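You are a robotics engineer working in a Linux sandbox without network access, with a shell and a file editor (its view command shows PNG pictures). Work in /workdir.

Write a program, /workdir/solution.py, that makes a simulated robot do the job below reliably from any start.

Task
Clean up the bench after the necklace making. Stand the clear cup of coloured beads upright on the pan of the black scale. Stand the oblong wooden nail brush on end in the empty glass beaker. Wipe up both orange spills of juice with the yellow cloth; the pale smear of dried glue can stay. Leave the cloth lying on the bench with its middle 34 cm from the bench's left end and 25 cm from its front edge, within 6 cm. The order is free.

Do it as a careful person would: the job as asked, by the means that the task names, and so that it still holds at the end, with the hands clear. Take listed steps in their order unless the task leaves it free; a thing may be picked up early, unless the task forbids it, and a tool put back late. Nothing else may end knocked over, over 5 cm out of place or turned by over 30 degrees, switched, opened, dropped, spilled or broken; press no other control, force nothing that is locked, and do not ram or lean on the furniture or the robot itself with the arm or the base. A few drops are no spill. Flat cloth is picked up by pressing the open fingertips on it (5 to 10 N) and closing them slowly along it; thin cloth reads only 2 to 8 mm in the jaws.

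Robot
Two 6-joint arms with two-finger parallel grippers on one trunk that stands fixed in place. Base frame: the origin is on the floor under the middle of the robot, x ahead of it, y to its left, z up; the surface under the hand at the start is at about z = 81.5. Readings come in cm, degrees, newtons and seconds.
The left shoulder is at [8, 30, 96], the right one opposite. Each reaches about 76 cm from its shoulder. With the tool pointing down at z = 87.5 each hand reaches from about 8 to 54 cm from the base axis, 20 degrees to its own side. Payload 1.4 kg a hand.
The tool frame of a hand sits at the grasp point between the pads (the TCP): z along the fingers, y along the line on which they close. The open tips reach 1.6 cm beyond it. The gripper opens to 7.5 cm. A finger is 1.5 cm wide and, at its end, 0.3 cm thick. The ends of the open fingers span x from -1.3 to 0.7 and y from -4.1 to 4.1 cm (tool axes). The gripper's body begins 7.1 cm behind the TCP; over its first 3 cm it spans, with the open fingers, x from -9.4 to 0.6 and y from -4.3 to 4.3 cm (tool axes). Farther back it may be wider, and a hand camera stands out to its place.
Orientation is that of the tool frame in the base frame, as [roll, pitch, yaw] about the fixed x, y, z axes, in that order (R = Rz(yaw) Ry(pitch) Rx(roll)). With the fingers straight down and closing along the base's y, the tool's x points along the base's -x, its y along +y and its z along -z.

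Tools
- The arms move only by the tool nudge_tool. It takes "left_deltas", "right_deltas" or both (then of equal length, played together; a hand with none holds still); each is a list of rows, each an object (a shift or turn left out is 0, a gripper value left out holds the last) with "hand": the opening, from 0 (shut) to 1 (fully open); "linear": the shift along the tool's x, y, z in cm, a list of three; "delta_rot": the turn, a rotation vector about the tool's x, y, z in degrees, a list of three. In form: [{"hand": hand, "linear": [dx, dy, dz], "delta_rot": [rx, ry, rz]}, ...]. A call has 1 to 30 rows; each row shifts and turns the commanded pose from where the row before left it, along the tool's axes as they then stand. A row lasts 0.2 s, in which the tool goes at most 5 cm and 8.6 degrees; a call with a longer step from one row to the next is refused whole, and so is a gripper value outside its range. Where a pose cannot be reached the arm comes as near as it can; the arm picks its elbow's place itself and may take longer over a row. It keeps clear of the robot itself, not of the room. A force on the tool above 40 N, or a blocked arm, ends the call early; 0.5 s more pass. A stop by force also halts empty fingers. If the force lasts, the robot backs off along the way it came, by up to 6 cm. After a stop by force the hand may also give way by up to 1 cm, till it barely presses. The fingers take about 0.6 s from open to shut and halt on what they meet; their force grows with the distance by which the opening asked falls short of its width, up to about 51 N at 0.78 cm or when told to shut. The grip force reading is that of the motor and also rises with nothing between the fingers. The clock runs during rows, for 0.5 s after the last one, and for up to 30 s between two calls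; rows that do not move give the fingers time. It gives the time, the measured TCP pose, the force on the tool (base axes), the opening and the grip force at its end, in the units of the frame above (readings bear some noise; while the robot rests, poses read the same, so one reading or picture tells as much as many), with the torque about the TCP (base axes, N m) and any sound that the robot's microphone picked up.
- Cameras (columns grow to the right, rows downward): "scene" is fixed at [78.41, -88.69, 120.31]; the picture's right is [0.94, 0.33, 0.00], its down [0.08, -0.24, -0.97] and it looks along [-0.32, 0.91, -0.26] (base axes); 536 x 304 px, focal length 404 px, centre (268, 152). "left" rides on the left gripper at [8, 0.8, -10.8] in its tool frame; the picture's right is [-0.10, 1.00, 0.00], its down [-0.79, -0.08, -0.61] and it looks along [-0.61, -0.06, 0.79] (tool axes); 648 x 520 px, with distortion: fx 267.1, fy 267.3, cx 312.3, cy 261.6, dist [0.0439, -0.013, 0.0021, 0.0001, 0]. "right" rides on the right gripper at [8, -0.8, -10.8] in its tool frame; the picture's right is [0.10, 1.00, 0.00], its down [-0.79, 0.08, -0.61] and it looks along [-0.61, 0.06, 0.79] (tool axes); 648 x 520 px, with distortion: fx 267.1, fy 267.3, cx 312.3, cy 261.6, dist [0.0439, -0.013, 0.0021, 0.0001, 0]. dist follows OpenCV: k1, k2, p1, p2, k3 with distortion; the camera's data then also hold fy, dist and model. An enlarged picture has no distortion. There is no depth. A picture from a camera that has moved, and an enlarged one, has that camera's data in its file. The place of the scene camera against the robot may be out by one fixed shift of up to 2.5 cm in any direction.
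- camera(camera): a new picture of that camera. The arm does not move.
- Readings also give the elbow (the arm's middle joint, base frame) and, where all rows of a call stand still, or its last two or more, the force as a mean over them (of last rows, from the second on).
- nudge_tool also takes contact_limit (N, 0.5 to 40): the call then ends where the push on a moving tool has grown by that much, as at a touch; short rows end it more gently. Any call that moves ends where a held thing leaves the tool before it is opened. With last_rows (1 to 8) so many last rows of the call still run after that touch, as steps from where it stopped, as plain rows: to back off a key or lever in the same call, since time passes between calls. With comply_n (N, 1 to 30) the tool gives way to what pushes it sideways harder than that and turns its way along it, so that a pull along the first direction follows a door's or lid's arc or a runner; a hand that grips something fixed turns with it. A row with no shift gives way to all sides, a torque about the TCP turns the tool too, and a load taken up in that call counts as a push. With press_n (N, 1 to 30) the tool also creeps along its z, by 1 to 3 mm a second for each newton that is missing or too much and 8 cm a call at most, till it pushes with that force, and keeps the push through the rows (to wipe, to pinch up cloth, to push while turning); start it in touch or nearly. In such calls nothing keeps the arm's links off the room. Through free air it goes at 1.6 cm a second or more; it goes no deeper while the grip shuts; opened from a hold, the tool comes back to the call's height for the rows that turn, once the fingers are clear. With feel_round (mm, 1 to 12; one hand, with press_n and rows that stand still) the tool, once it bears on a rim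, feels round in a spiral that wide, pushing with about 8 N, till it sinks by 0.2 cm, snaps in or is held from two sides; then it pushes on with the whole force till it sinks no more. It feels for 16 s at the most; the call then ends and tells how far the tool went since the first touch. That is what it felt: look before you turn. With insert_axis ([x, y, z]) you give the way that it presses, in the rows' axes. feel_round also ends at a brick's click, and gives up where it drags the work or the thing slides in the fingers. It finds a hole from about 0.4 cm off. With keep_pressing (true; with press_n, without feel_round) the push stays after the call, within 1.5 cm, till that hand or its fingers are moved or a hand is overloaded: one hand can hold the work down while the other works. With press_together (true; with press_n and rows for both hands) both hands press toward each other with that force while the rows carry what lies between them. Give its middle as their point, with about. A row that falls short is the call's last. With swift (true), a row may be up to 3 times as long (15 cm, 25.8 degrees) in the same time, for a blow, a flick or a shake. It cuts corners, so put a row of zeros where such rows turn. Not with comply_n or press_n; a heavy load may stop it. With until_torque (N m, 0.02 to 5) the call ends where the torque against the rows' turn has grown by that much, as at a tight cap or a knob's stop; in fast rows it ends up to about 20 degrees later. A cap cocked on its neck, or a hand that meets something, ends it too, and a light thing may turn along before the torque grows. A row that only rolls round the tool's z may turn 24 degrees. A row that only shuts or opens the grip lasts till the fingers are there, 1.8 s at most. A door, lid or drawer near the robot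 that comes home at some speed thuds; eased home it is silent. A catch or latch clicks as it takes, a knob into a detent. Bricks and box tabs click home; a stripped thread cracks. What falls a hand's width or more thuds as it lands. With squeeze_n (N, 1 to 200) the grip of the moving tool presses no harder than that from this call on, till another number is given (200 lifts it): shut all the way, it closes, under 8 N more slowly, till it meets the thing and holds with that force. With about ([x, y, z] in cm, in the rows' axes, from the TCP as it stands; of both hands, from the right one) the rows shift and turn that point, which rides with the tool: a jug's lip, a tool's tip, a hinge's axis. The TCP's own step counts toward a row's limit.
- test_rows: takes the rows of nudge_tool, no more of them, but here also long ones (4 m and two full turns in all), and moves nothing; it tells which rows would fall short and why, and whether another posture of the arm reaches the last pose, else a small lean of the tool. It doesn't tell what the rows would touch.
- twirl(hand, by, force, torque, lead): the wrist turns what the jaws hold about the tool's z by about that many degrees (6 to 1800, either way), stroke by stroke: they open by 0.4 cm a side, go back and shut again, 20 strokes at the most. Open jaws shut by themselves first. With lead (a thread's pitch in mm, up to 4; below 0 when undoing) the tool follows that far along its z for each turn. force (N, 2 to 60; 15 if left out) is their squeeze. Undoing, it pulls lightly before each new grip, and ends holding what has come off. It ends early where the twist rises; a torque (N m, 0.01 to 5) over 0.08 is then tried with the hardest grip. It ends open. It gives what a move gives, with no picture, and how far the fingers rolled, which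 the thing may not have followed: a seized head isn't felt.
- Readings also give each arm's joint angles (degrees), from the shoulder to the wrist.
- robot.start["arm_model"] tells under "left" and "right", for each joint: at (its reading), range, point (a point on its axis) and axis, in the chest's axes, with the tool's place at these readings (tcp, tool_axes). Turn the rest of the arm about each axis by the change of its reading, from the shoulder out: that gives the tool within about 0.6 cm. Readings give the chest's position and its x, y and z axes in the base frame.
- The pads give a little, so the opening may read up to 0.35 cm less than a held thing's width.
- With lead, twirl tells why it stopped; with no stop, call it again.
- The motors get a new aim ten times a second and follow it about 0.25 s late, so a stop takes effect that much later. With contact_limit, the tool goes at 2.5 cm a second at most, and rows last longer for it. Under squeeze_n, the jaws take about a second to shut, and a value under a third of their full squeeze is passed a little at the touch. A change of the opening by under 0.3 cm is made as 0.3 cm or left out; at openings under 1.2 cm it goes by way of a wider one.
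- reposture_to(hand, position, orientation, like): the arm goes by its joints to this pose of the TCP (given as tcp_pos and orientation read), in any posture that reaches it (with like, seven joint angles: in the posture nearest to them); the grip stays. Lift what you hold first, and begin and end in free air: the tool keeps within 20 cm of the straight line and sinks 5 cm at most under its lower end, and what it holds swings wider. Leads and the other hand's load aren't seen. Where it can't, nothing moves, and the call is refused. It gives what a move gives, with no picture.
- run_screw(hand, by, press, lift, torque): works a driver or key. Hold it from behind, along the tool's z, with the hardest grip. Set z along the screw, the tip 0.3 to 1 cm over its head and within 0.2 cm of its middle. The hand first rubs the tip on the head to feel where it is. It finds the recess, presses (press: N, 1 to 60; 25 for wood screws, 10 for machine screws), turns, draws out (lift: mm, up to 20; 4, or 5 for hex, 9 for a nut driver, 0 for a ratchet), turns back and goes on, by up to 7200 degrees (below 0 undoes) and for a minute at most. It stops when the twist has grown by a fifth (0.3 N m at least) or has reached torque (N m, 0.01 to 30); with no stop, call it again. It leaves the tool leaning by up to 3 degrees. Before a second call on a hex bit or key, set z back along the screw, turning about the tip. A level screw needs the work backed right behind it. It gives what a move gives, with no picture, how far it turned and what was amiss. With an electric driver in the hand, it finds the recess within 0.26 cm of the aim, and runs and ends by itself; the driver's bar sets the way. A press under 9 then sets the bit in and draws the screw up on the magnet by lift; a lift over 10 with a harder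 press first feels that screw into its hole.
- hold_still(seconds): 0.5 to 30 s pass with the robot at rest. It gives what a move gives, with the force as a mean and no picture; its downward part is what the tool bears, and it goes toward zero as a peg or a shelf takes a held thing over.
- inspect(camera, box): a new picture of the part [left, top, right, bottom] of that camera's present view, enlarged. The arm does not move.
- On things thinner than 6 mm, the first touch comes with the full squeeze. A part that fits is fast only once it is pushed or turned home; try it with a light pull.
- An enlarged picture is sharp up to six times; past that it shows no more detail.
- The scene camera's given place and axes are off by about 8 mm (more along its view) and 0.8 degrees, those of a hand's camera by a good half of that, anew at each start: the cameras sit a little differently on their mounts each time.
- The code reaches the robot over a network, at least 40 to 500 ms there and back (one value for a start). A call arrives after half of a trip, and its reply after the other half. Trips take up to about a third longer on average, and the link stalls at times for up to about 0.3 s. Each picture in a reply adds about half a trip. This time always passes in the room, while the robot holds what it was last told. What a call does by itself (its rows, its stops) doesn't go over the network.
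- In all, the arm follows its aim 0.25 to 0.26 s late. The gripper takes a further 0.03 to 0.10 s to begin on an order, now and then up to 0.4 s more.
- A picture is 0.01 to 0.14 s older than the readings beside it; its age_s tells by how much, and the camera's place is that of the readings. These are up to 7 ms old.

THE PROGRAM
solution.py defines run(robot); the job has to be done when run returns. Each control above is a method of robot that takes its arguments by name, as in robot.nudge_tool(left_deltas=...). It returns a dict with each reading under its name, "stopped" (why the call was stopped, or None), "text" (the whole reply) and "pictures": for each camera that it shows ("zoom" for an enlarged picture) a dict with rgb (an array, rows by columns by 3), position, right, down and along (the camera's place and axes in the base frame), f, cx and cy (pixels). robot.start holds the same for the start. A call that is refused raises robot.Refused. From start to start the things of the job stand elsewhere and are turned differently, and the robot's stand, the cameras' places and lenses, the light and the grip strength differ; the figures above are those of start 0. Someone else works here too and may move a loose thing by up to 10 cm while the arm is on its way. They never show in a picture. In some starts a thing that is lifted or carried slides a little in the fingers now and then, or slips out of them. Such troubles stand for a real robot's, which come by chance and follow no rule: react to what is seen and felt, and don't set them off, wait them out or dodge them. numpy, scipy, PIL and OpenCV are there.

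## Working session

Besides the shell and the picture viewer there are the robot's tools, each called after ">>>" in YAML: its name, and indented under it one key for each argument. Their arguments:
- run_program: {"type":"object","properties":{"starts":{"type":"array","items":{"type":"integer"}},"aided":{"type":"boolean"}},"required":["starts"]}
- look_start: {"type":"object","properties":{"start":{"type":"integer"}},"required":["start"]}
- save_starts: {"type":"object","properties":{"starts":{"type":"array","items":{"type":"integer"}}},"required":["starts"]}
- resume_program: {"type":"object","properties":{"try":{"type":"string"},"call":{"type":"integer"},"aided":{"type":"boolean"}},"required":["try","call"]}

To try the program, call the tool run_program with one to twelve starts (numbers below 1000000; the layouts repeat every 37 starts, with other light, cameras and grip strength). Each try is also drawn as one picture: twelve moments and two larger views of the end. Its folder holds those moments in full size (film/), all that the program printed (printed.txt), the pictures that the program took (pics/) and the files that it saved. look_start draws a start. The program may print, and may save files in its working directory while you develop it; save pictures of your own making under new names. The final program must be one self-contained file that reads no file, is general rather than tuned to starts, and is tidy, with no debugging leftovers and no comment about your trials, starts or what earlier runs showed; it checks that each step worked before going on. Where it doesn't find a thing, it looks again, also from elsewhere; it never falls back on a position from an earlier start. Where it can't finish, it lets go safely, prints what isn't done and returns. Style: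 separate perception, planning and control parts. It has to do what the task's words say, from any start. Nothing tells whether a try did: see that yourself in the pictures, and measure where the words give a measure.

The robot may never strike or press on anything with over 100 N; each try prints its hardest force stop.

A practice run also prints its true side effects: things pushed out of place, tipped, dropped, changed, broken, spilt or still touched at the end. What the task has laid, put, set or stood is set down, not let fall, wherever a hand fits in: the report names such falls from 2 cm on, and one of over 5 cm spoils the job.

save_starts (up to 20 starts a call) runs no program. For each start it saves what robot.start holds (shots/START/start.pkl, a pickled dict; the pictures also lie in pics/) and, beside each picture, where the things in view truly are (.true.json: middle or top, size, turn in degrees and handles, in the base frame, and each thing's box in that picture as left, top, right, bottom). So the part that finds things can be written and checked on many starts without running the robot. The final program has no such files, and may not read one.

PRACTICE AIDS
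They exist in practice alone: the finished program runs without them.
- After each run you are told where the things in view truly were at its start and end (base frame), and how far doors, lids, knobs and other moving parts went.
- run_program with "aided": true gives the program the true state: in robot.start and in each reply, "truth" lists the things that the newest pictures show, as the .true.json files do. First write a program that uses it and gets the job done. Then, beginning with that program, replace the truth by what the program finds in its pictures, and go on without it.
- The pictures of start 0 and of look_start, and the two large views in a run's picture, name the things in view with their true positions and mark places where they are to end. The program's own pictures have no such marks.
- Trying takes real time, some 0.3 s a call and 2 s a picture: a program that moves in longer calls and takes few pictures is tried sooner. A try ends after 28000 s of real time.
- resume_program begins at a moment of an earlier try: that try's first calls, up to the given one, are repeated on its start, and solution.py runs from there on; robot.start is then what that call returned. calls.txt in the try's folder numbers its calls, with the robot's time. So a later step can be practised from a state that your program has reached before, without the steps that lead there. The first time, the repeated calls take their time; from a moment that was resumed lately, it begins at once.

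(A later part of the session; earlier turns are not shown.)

```bash
cd /workdir && wc -l src/*.py && cat src/p5_job.py
```

```text
  206 src/p1_geometry.py
  189 src/p2a_views.py
  441 src/p2b_finders.py
  524 src/p3_planning.py
  173 src/p4_control.py
  427 src/p5_job.py
 1960 total


# ======================================================================================
# The job
# ======================================================================================

PARKED = np.array([-50, 5, 89, 84, 90, -30.0])
SURVEY = np.array([PARKED, [-15, 0, 94, 84, 90, 0], [20, 0, 94, 84, 90, 0], [50, 5, 89, 84, 90, 20],
                   [45, 22, 66, 76, 90, 0], [10, 20, 70, 80, 90, 0], [-12, 25, 65, 80, 90, 0],
                   [-28, 20, 70, 80, 90, 30]])
SURVEY_SWINGS = (0, 12, -12)   # each new survey looks from other places than the last
ATTEMPTS = 8
SEARCH_REACH = 16.0
HOVER = 1.5                    # a thing is held this high before it is set down


class Moved(Trouble):
    """A thing was found in a new place, so the step needs a new plan."""


class Job:
    def __init__(self, robot):
        link = Link(robot)
        self.arms = {side: Arm(link, side) for side in SIDES}
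        self.models = [arm.model for arm in self.arms.values()]
        self.eyes = {}
        self.tries = Counter()
        self.scene = Scene()

    def unfinished(self):
        """What is still to do, in order, each with the step that does it."""
        scene = self.scene
        steps = [("the cup is not on the scale", scene.cup_is_on_pan(), self.cup_to_scale),
                 ("the brush is not in the beaker", scene.brush_in_beaker, self.brush_to_beaker),
                 ("the juice is not wiped up", scene.juice_is_gone(), self.wipe),
                 ("the cloth is not in its place", scene.cloth_is_in_place(), self.lay_cloth)]
        return {name: step for name, done, step in steps if not done}

    def next_step(self):
        return next((step for step in self.unfinished().values() if self.tries[step] < ATTEMPTS), None)

    def attempt(self, step):
        """Runs a step. Returns whether the scene is still known well enough to go on."""
        self.tries[step] += 1
        try:
            step()
        except Moved as news:
            print(f"Planning anew: {news}.")
        except (Trouble, ValueError) as trouble:
            print(f"Looking again: {trouble}.")
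            if not isinstance(trouble, Trouble): import traceback; print(traceback.format_exc()[-600:])
            return False
        return True

    def work(self):
        """Does what is unfinished, with a new survey after each failure and one at the end."""
        while any(self.attempt(self.survey) for _ in SURVEY_SWINGS) and self.next_step():
            while self.next_step() and self.attempt(self.next_step()):
                pass

    # ---- moving about

    def use(self, side):
        """The arm of this side, with the other one out of its way."""
        self.arms[SIDES[side == SIDES[0]]].travel(PARKED, self.scene.obstacles())
        return self.arms[side]

    def withdraw(self):
        """Puts back what a hand still holds, lifts both hands clear and swings them aside."""
        for arm in self.arms.values():
            if arm.has_load():
                self.hover(arm, arm.load.home)
                self.set_down(arm)
            elif arm.opening < 3:
                arm.open(3)
            if clearance(arm.model, arm.joints[None], arm.opening, [ANYTHING_ON_BENCH]).min() < 2:
                arm.rise(9)
            arm.travel(PARKED, [ANYTHING_ON_BENCH, *self.scene.obstacles()])
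            arm.open(FULL_OPENING)

    # ---- looking

    def tour(self, arm):
        """Pictures of the bench from high above. The first ones also calibrate the arm."""
        views, swing = [], SURVEY_SWINGS[(self.tries[self.survey] - 1) % len(SURVEY_SWINGS)]
        for posture in SURVEY + swing * np.eye(6)[0]:
            arm.travel(posture, [ANYTHING_ON_BENCH])
            views.append(arm.look())
        arm.travel(PARKED, [ANYTHING_ON_BENCH])
        if arm.side not in self.eyes:
            for calibrate in (calibrate_joints, calibrate_mount, calibrate_colour):
                calibrate(arm.model, views)
            self.eyes[arm.side] = views[0]
            print(arm.side, arm.model.offset, arm.model.camera_shift, arm.model.grey)
        return views

    def survey(self):
        self.withdraw()
        self.perceive([view for arm in self.arms.values() for view in self.tour(arm)])

    def perceive(self, views):
        """Finds everything on the bench. What is not seen keeps its last known place."""
        scene = self.scene
        if scene.corner is None:
            scene.corner = find_bench(views, Grid((8, -70), (85, 85), 0.4))
        if scene.corner is None:
            raise Trouble("the bench's edges were not seen")
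        front, left, _ = scene.corner
        grid = Grid((front - 1, -62), (82, left + 1), CLOTH_CELL)
        scene.bare = cKDTree(grid.points(0)[top_view(views, is_bench, grid, BENCH_Z)[0] > 0.6][:, :2])
        for name in ("scale", "cup", "cloth"):
            self.seek(name, views, grid)
        if scene.beaker is None or not self.seek("beaker", views, Grid.around(scene.beaker, SEARCH_REACH, 0.3)):
            self.seek("beaker", views, grid)
        self.perceive_wood(views, grid)
        if scene.spills is None:
            scene.spills = find_spills(views, Grid((front, -62), (58, left), CLOTH_CELL))
        print("survey: in beaker", scene.brush_in_beaker, "brush", scene.brush and (scene.brush.p, scene.brush.R[:, 0], scene.brush.R[:, 2]), "stamp", scene.stamp and scene.stamp.p)

    def perceive_wood(self, views, grid):
        """Finds the brush and the stamp. Both are wooden, so each is hidden once it is known."""
        scene = self.scene
        scene.brush_in_beaker = scene.beaker is not None and shows_wood_in(views, scene.beaker)
        scene.stamp = scene.stamp and find_stamp(views, Grid.around(scene.stamp.p, 4, 0.3))
        for view in views:
            view.hide(scene.stamp_parts())
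        scene.brush = None
        if not scene.brush_in_beaker:
            scene.brush = (scene.stamp and find_standing_brush(views, grid)) or find_lying_brush(views, grid)
        for view in views:
            view.hide(scene.brush_parts())
        scene.stamp = scene.stamp or find_stamp(views, Grid((scene.corner[0], -32), (70, scene.corner[1]), 0.3))
        for view in views:
            view.hide(scene.stamp_parts())

    def find_brush_again(self, views, grid):
        for view in views:
            view.hide(self.scene.stamp_parts())
        return (find_standing_brush if stands(self.scene.brush) else find_lying_brush)(views, grid)

    def find_standing_cup(self, views, grid):
        """The cup's foot, on the scale or on the bench."""
        scale = self.scene.scale
        if scale is not None:
            cup = find_cup(views, grid, BENCH_Z + SCALE_HEIGHT)
            if cup is not None and (np.abs(scale.local(cup)[:2]) < [SCALE_LENGTH / 2, SCALE_WIDTH / 2]).all():
                return cup
        return find_cup(views, grid)

    def seek(self, name, views, grid):
        """Whether the pictures show a thing; if so, the scene takes its new place."""
        finder = {"scale": find_scale, "cup": self.find_standing_cup, "brush": self.find_brush_again,
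                  "cloth": find_cloth, "beaker": lambda views, grid: find_beaker(views, grid, self.scene.cup)}[name]
        found = finder(views, grid)
        if found is not None:
            setattr(self.scene, name, found)
        print(name, "not seen" if found is None else self.place_of(name), len(views))
        return found is not None

    def place_of(self, name):
        thing = getattr(self.scene, name)
        if thing is None:
            raise Trouble(f"the {name} was not found")
        return thing.p if isinstance(thing, Pose) else np.reshape(thing, (-1, 3)).mean(axis=0)

    def spot(self, name, view):
        """Finds a thing round its last known place in one picture. Returns how far it has moved."""
        before = self.place_of(name)
        if not self.seek(name, [view], Grid.around(before, SEARCH_REACH, 0.2)):
            raise Trouble(f"the {name} is out of sight")
        return level_distance(self.place_of(name), before)

    def look_down_on(self, points):
        side, pose = plan_look(self.eyes.values(), points, self.scene.obstacles())
        arm = self.use(side)
        arm.open(FULL_OPENING)
        arm.travel(pose, self.scene.obstacles())
        return arm.look()

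    # ---- taking and setting down

    def close_in(self, arm, name, plan):
        """Brings the open hand to a grasp, looking at the thing on the way and following it."""
        grasp = plan.pick
        arm.open(plan.opening)
        arm.travel(standoff(grasp, plan.approach), self.scene.obstacles())
        for back in (plan.approach, APPROACH / 2):
            arm.settle(standoff(grasp, back), within=0.4)
            moved = self.spot(name, arm.look())
            axes = grasp.times(plan.held).R
            if name == "brush":
                ends = grasp_frame(self.scene.brush, [0, 1]).R
                axes = ends[np.argmax(ends[:, :, 1] @ axes[:, 1])]
            seen = Pose(self.place_of(name), axes).times(plan.held.inverse())
            if moved > 2.0 or np.linalg.norm(grasp.turn_to(seen)) > 12:
                arm.glide(standoff(grasp, plan.approach))
                raise Moved(f"the {name} has moved")
            grasp = seen
        arm.settle(grasp)
        return grasp

    def take(self, name, plan, points, force, widths):
        """Grips a thing and checks by the opening that it is between the fingers."""
        arm = self.use(plan.side)
        home = self.close_in(arm, name, plan).times(plan.held)
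        arm.grip(force)
        print(name, "grip", arm.opening, arm.reading("grasp_force"))
        if not widths[0] < arm.opening < widths[1]:
            arm.open(plan.opening)
            raise Trouble(f"the fingers did not shut on the {name}")
        arm.load = Load(name, points, plan.held, home, arm.opening, min(plan.opening, arm.opening + 2))
        return arm

    def hover(self, arm, place):
        """Carries the load to just above a pose."""
        goal = place.times(arm.load.held.inverse()).shifted(HOVER * Z)
        arm.carry(goal, self.scene.obstacles(arm.load.name))
        arm.settle(goal, within=0.3)

    def set_down(self, arm):
        """Lowers the hovering load till it bears on what is under it, lets go and draws back."""
        arm.glide(arm.tool.shifted(-(HOVER + 0.5) * Z), speed=CREEP)
        print("down", arm.tool.times(arm.load.held).p, arm.reading("wrist_force"))
        arm.open(arm.load.release, steps=4)
        arm.glide(standoff(arm.tool, APPROACH))

    # ---- the cup

    def cup_to_scale(self):
        scene = self.scene
        self.place_of("cup"), self.place_of("scale")
        plan = plan_cup(self.models, scene)
        arm = self.take("cup", plan, CUP_POINTS, 15, (0.15, 1.2))
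        place = plan.place.times(plan.held)
        self.hover(arm, place)
        view = arm.look()
        foot = view.tool.times(plan.held).p
        seen = find_cup([view], Grid.around(foot, 8, 0.2), foot[2])
        print("held cup", foot, seen, arm.opening)
        if seen is None or level_distance(seen, foot) > 2.5:
            raise Trouble("the cup does not hang in the hand as it should")
        if not scale_is_at(view, scene.scale):
            raise Trouble("the scale is not under the cup")
        self.set_down(arm)
        scene.cup = place.p
        self.spot("cup", arm.look())
        if not scene.cup_is_on_pan():
            raise Trouble("the cup is not on the pan")

    # ---- the brush

    def take_brush(self, plan):
        return self.take("brush", plan, BRUSH_POINTS, 50, (BRUSH_WIDTH - 1.2, BRUSH_WIDTH + 0.6))

    def turn_brush(self):
        """Lays the brush down anew, so that it can be taken by one end."""
        plan = plan_brush_turn(self.models, self.scene)
        arm = self.take_brush(plan)
        place = plan.place.times(plan.held)
        self.hover(arm, place)
        self.set_down(arm)
        self.scene.brush = place
        self.spot("brush", arm.look())

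    def brush_to_beaker(self):
        scene = self.scene
        self.place_of("brush"), self.place_of("beaker")
        plan = plan_brush(self.models, scene)
        if plan is None:
            self.turn_brush()
            plan = plan_brush(self.models, scene)
        if plan is None:
            raise Moved("the brush still lies awkwardly")
        arm = self.take_brush(plan)
        wood = arm.load.home.local(scene.brush.apply(BRUSH_WOOD))
        arm.look()
        arm.glide(arm.tool.shifted(4 * Z))
        self.check_brush(arm, wood)
        self.lower_into_beaker(arm, self.bring_over_beaker(arm, wood))
        scene.brush = None
        scene.brush_in_beaker = shows_wood_in([arm.look()], scene.beaker)
        if not scene.brush_in_beaker:
            raise Trouble("the brush does not show in the beaker")

    def check_brush(self, arm, wood):
        """Measures how the brush sits in the hand now. Returns the picture, with the brush blanked."""
        view = arm.look()
        seen = find_held_brush(view, arm.load.held, wood)
        print("held brush", arm.opening, seen and (seen.p, arm.load.held.turn_to(seen)))
        if seen is None:
            raise Trouble("the brush does not sit in the hand as it should")
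        arm.load.held = seen
        view.hide([view.tool.times(seen).apply(BRUSH_BODY)])
        return view

    def bring_over_beaker(self, arm, wood):
        """Carries the brush till it hangs over the beaker's middle. Returns the pose to lower it to."""
        scene, load = self.scene, arm.load
        for _ in range(ATTEMPTS):
            yaw, lean, score = plan_insertion(arm.model, scene, load.held)
            print("insertion", round(yaw), lean, round(score, 2))
            if score < -0.4:
                raise Trouble("the beaker is out of this hand's reach")
            surroundings = Prism(upright(scene.beaker), scene.beaker[2], BEAKER_RADIUS + 10)
            arm.travel(peek_at_beaker(arm.model, scene.beaker, yaw, lean, load.held),
                       scene.obstacles("brush") + [surroundings], CARRY)
            held = load.held
            moved = self.spot("beaker", self.check_brush(arm, wood))
            if moved > 1.5 or np.linalg.norm(held.turn_to(load.held)) > 8:
                continue
            held = load.held
            place = hanging_in_beaker(scene.beaker, yaw, lean, held)
            arm.glide(hover_over_beaker(place, held, BRUSH_LENGTH + 1.5), speed=CARRY)
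            arm.settle(hover_over_beaker(place, held))
            view = self.check_brush(arm, wood)
            lower_ends = [pose.apply(-BRUSH_LENGTH / 2 * X) for pose in (held, load.held)]
            if beaker_is_at(view, scene.beaker) and np.linalg.norm(np.subtract(*lower_ends)) < 0.4:
                load.held = held
                return place
        raise Trouble("the brush does not come to rest over the beaker")

    def lower_into_beaker(self, arm, place):
        held = arm.load.held
        try:
            for height in (BRUSH_LENGTH - 3.5, 1.5):
                arm.settle(hover_over_beaker(place, held, height), within=0.3)
                arm.look()
            arm.glide(place, speed=CREEP)
        except Trouble:
            if arm.has_load():
                arm.glide(hover_over_beaker(place, held, BRUSH_LENGTH + 2))
            raise
        print("brush down", arm.tool.p - place.p, arm.tool.times(held).p)
        arm.open(BRUSH_RELEASE)
        arm.glide(arm.tool.backed(3).shifted(Z), arm.tool.backed(8).shifted(5 * Z))

    # ---- the cloth

    def inspect_cloth(self):
        """Finds where the cloth lies and what is left of the juice."""
        scene = self.scene
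        middle = self.place_of("cloth")
        views = [self.look_down_on(np.concatenate([scene.cloth[::40], middle + circle(15, count=24)]))]
        if scene.spills is not None:
            margin = np.concatenate([scene.spills[::20] + step for step in circle(4, count=4)])
            if views[0].sees(margin).min() < 0.5:
                views.append(self.look_down_on(margin))
        if not self.seek("cloth", views, Grid.around(middle, SEARCH_REACH + 14, CLOTH_CELL)):
            raise Trouble("the cloth is out of sight")
        if scene.spills is not None:
            view = views[-1]
            grid = Grid(scene.spills.min(axis=0) - 4, scene.spills.max(axis=0) + 4, JUICE_CELL)
            cloth = find_cloth([view], Grid.around(middle, SEARCH_REACH + 14, CLOTH_CELL))
            view.hide(scene.brush_parts() + scene.stamp_parts() + scene.cup_parts())
            scene.juice = find_juice(view, grid, scene.cloth if cloth is None else cloth, scene.spills,
                                     scene.spills if scene.juice is None else scene.juice)
            print("juice", round(len(scene.juice) * JUICE_CELL ** 2, 2), scene.juice.mean(0) if len(scene.juice) else "", "cloth area", round(len(scene.cloth) * .09))

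    def drag_cloth(self, way):
        """Pinches the cloth at the first point of a way, takes it along the rest and lets go."""
        scene = self.scene
        side, (pinch, *poses) = plan_drag(self.models, scene, way)
        print("drag", side, [(p.p.round(0), round(float(bearing(p.R[:, 1]) - 90)), round(np.degrees(np.arccos(-p.R[2, 2])))) for p in (pinch, poses[len(poses) // 2], poses[-1])])
        arm = self.use(side)
        arm.open(PINCH_OPENING)
        arm.travel(standoff(pinch, APPROACH), scene.obstacles())
        arm.settle(standoff(pinch, APPROACH / 2), within=0.6)
        view = arm.look()
        around = way[0] + circle(2.0, count=12)
        if sample(is_cloth(view), view.project(around))[view.sees(around) > 0.5].mean() < 0.7:
            arm.glide(standoff(pinch, APPROACH))
            self.inspect_cloth()
            raise Moved("the cloth is not under the fingers")
        arm.settle(pinch.shifted(0.8 * Z), within=0.4)
        arm.pinch()
        print("pinched", arm.opening, arm.tool.p - pinch.p)
        if arm.opening < 0.12:
            raise Trouble("the fingers did not catch the cloth")
        arm.load = Load("cloth", np.zeros((0, 3)), upright([0, 0, 0]), pinch.shifted(Z), arm.opening, PINCH_OPENING)
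        arm.settle(pinch.shifted(1.2 * Z), within=0.5)
        arm.glide(*poses, speed=WIPE)
        print("dragged", arm.opening, arm.tool.p - poses[-1].p)
        arm.open(PINCH_OPENING)
        arm.glide(standoff(poses[-1], APPROACH))
        scene.cloth = scene.cloth + (scene.cloth_goal() - self.place_of("cloth"))
        self.inspect_cloth()

    def look_at_beaker(self):
        self.spot("beaker", self.look_down_on(self.scene.beaker + circle(6, count=12)))

    def slide_beaker_aside(self):
        """Cradles the beaker's foot between the edges of the open fingers and slides it off the juice."""
        self.look_at_beaker()
        side, start, end = plan_push(self.models, self.scene)
        print("push", side, start.p, end.p)
        arm = self.use(side)
        arm.open(PUSH_OPENING)
        arm.travel(standoff(start, APPROACH), self.scene.obstacles())
        arm.settle(standoff(start, APPROACH), within=0.4)
        arm.settle(start, within=0.4)
        arm.glide(end, speed=CREEP)
        clear = end.shifted(2 * unit(start.p - end.p))
        arm.glide(clear, standoff(clear, APPROACH))
        self.scene.beaker = self.scene.beaker + end.p - start.p - 1.5 * unit(end.p - start.p)
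        self.look_at_beaker()
        if self.scene.beaker_is_on_juice():
            raise Moved("the beaker is still on the juice")

    def wipe(self):
        self.place_of("spills")
        if self.scene.juice is None:
            self.inspect_cloth()
        if not self.scene.juice_is_gone():
            if self.scene.beaker_is_on_juice():
                self.slide_beaker_aside()
            self.drag_cloth(wiping_way(self.scene))

    def lay_cloth(self):
        self.place_of("cloth")
        self.drag_cloth(laying_way(self.scene))


def run(robot):
    job = Job(robot)
    job.work()
    for name in job.unfinished():
        print(f"Not done: {name}.")
```

```bash
cd /workdir && cat src/p4_control.py
```

```text
# ======================================================================================
# Control: moving an arm and its hand
# ======================================================================================

FAST, CARRY, SLOW, WIPE, CREEP = 3.6, 1.8, 1.0, 0.6, 0.4   # cm in a row of 0.2 s
MOST_ROWS = 30


class Link:
    """The robot and its newest readings."""

    def __init__(self, robot):
        self.robot, self.state = robot, robot.start

    def call(self, name, **arguments):
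        try:
            reply = getattr(self.robot, name)(**arguments)
        except self.robot.Refused as refusal:
            raise Trouble(f"the robot refused a move: {refusal}") from refusal
        if "time" in reply:
            self.state = reply
        return reply


def paced(model, path, speed):
    """Postures along a path, one for each row, starting and stopping softly."""
    poses = model.read_pose(path)
    turns = Rotation.from_matrix(poses.R)
    effort = np.maximum(np.linalg.norm(np.diff(poses.p, axis=0), axis=1) / speed,
                        np.degrees((turns[:-1].inv() * turns[1:]).magnitude()) / min(4 * speed, 7.5))
    run = np.append(0, np.cumsum(effort + 1e-6))
    count = int(np.ceil(run[-1])) + 2
    shares = np.minimum(np.minimum(np.arange(count), np.arange(count)[::-1]) / 3 + 1 / 3, 1)
    marks = np.append(0, np.cumsum(shares)) * run[-1] / shares.sum()
    return np.stack([np.interp(marks, run, joint) for joint in path.T], axis=1)


@dataclass
class Load:
    """A thing in the hand."""

    name: str
    points: np.ndarray   # its surface, in its own frame
    held: Pose           # its pose in the tool frame
    home: Pose           # its pose before it was lifted
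    width: float         # the opening that it gave
    release: float       # the opening that lets it go


class Arm:
    """Moves one arm by true poses. Rows are relative, so each move starts from the readings."""

    def __init__(self, link, side):
        self.link, self.side = link, side
        self.model = ArmModel(side, link.state)
        self.load = None

    def reading(self, name):
        return self.link.state[f"{self.side}_{name}"]

    @property
    def joints(self):
        return np.delete(self.reading("joint angles"), 2)

    @property
    def tool(self):
        return self.model.true_pose(self.joints)

    @property
    def opening(self):
        return self.reading("gripper_width")

    @property
    def carried(self):
        """The points of the load in the tool frame."""
        return self.load and self.load.held.apply(self.load.points)

    def has_load(self):
        return self.load is not None and self.opening > 0.45 * self.load.width

    def play(self, rows, **options):
        for first in range(0, len(rows), MOST_ROWS):
            reply = self.link.call("nudge_tool", **options,
                                   **{f"{self.side}_deltas": rows[first:first + MOST_ROWS]})
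            if reply["stopped"] or any("out of reach" in key for key in reply):
                raise Trouble(f"the {self.side} arm stopped: {reply['stopped'] or 'out of reach'}")
            if self.load is not None and not self.has_load():
                raise Trouble(f"the {self.load.name} has left the fingers")

    def follow(self, legs, speed):
        """Goes along legs of joint postures, the first of which begins where the arm is."""
        rows = []
        for leg in legs:
            if not np.isfinite(leg).all() or self.model.slack(leg[-1]) < -1:
                raise Trouble(f"the {self.side} arm cannot reach there")
            poses = self.model.read_pose(paced(self.model, leg, speed))
            rows += [{"linear": poses[i].local(poses.p[i + 1]).tolist(),
                      "delta_rot": poses[i].turn_to(poses[i + 1]).tolist()}
                     for i in range(len(poses.p) - 1)]
        self.play(rows)

    def travel(self, goal, obstacles, speed=FAST):
        """Goes to a posture or pose by a route that keeps clear of the obstacles."""
        q = self.model.joints_for(goal) if isinstance(goal, Pose) else goal
        if self.model.slack(q) < 0:
            raise Trouble(f"the {self.side} arm cannot reach there")
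        if np.abs(q - self.joints).max() > 1.5:
            self.follow(plan_route(self.model, self.joints, q, self.opening, obstacles, self.carried), speed)

    def carry(self, goal, obstacles):
        """Takes the load to a pose, level and low. All but the cup may go another way if need be."""
        legs = plan_level_route(self.model, self.tool, goal, self.opening, obstacles, self.carried)
        if legs is not None:
            self.follow(legs, SLOW)
        elif self.load.name != "cup":
            self.travel(goal, obstacles, CARRY)
        else:
            raise Trouble("no free way for the cup")

    def glide(self, *poses, speed=SLOW):
        """Goes through the poses in straight lines, without a stop."""
        lines = [straight_line(self.model, a, b) for a, b in zip([self.tool, *poses], poses)]
        self.follow([np.concatenate(lines)], speed)

    def settle(self, pose, speed=SLOW, within=0.2):
        """Goes straight to a pose and takes out what the soft joints leave of the way."""
        for _ in range(4):
            tool = self.tool
            miss = np.linalg.norm(pose.p - tool.p)
            if miss < within and np.linalg.norm(tool.turn_to(pose)) < 1.2:
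                return
            self.glide(pose, speed=speed)
        if np.linalg.norm(pose.p - self.tool.p) > 1.0:
            raise Trouble(f"something holds the {self.side} hand back")

    def rise(self, height):
        """Lifts the hand as far as it can, leaning it outward or drawing it in to keep it in reach."""
        tool = self.tool
        inward = unit((self.model.base - tool.p) * [1, 1, 0])
        for share, lean, back in zip(*choices((1, 0.7, 0.4), (0, 8, 16, 24), (0, 3))):
            pose = Pose(tool.p + share * height * Z + back * inward,
                        rot(np.cross(Z, inward), lean) @ tool.R)
            if self.model.slack(self.model.joints_for(pose)) > 2:
                self.glide(pose, speed=CARRY)
                return

    def jaw_rows(self, width, steps):
        widths = np.linspace(self.opening, width, steps + 1)[1:]
        return [{"hand": float(np.clip(w / FULL_OPENING, 0, 1))} for w in widths] + [{}, {}]

    def open(self, width, steps=1):
        self.load = None
        if abs(width - self.opening) > 0.3:
            self.play(self.jaw_rows(width, steps))

    def grip(self, force):
        self.play(self.jaw_rows(0, 1), squeeze_n=force)

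    def pinch(self):
        """Presses the open fingertips on the cloth just under them, draws them together and lifts."""
        self.play([{}] * 8, press_n=7)
        self.play(self.jaw_rows(0, 12), press_n=7, squeeze_n=50)
        pressed = self.tool.p[2]
        for _ in range(8):
            self.glide(self.tool.backed(1.0))
            if self.tool.p[2] > pressed + 0.4:
                return

    def look(self):
        picture = self.link.call("camera", camera=self.side)["pictures"][self.side]
        return View(picture, self.model, self.joints, self.opening)
```

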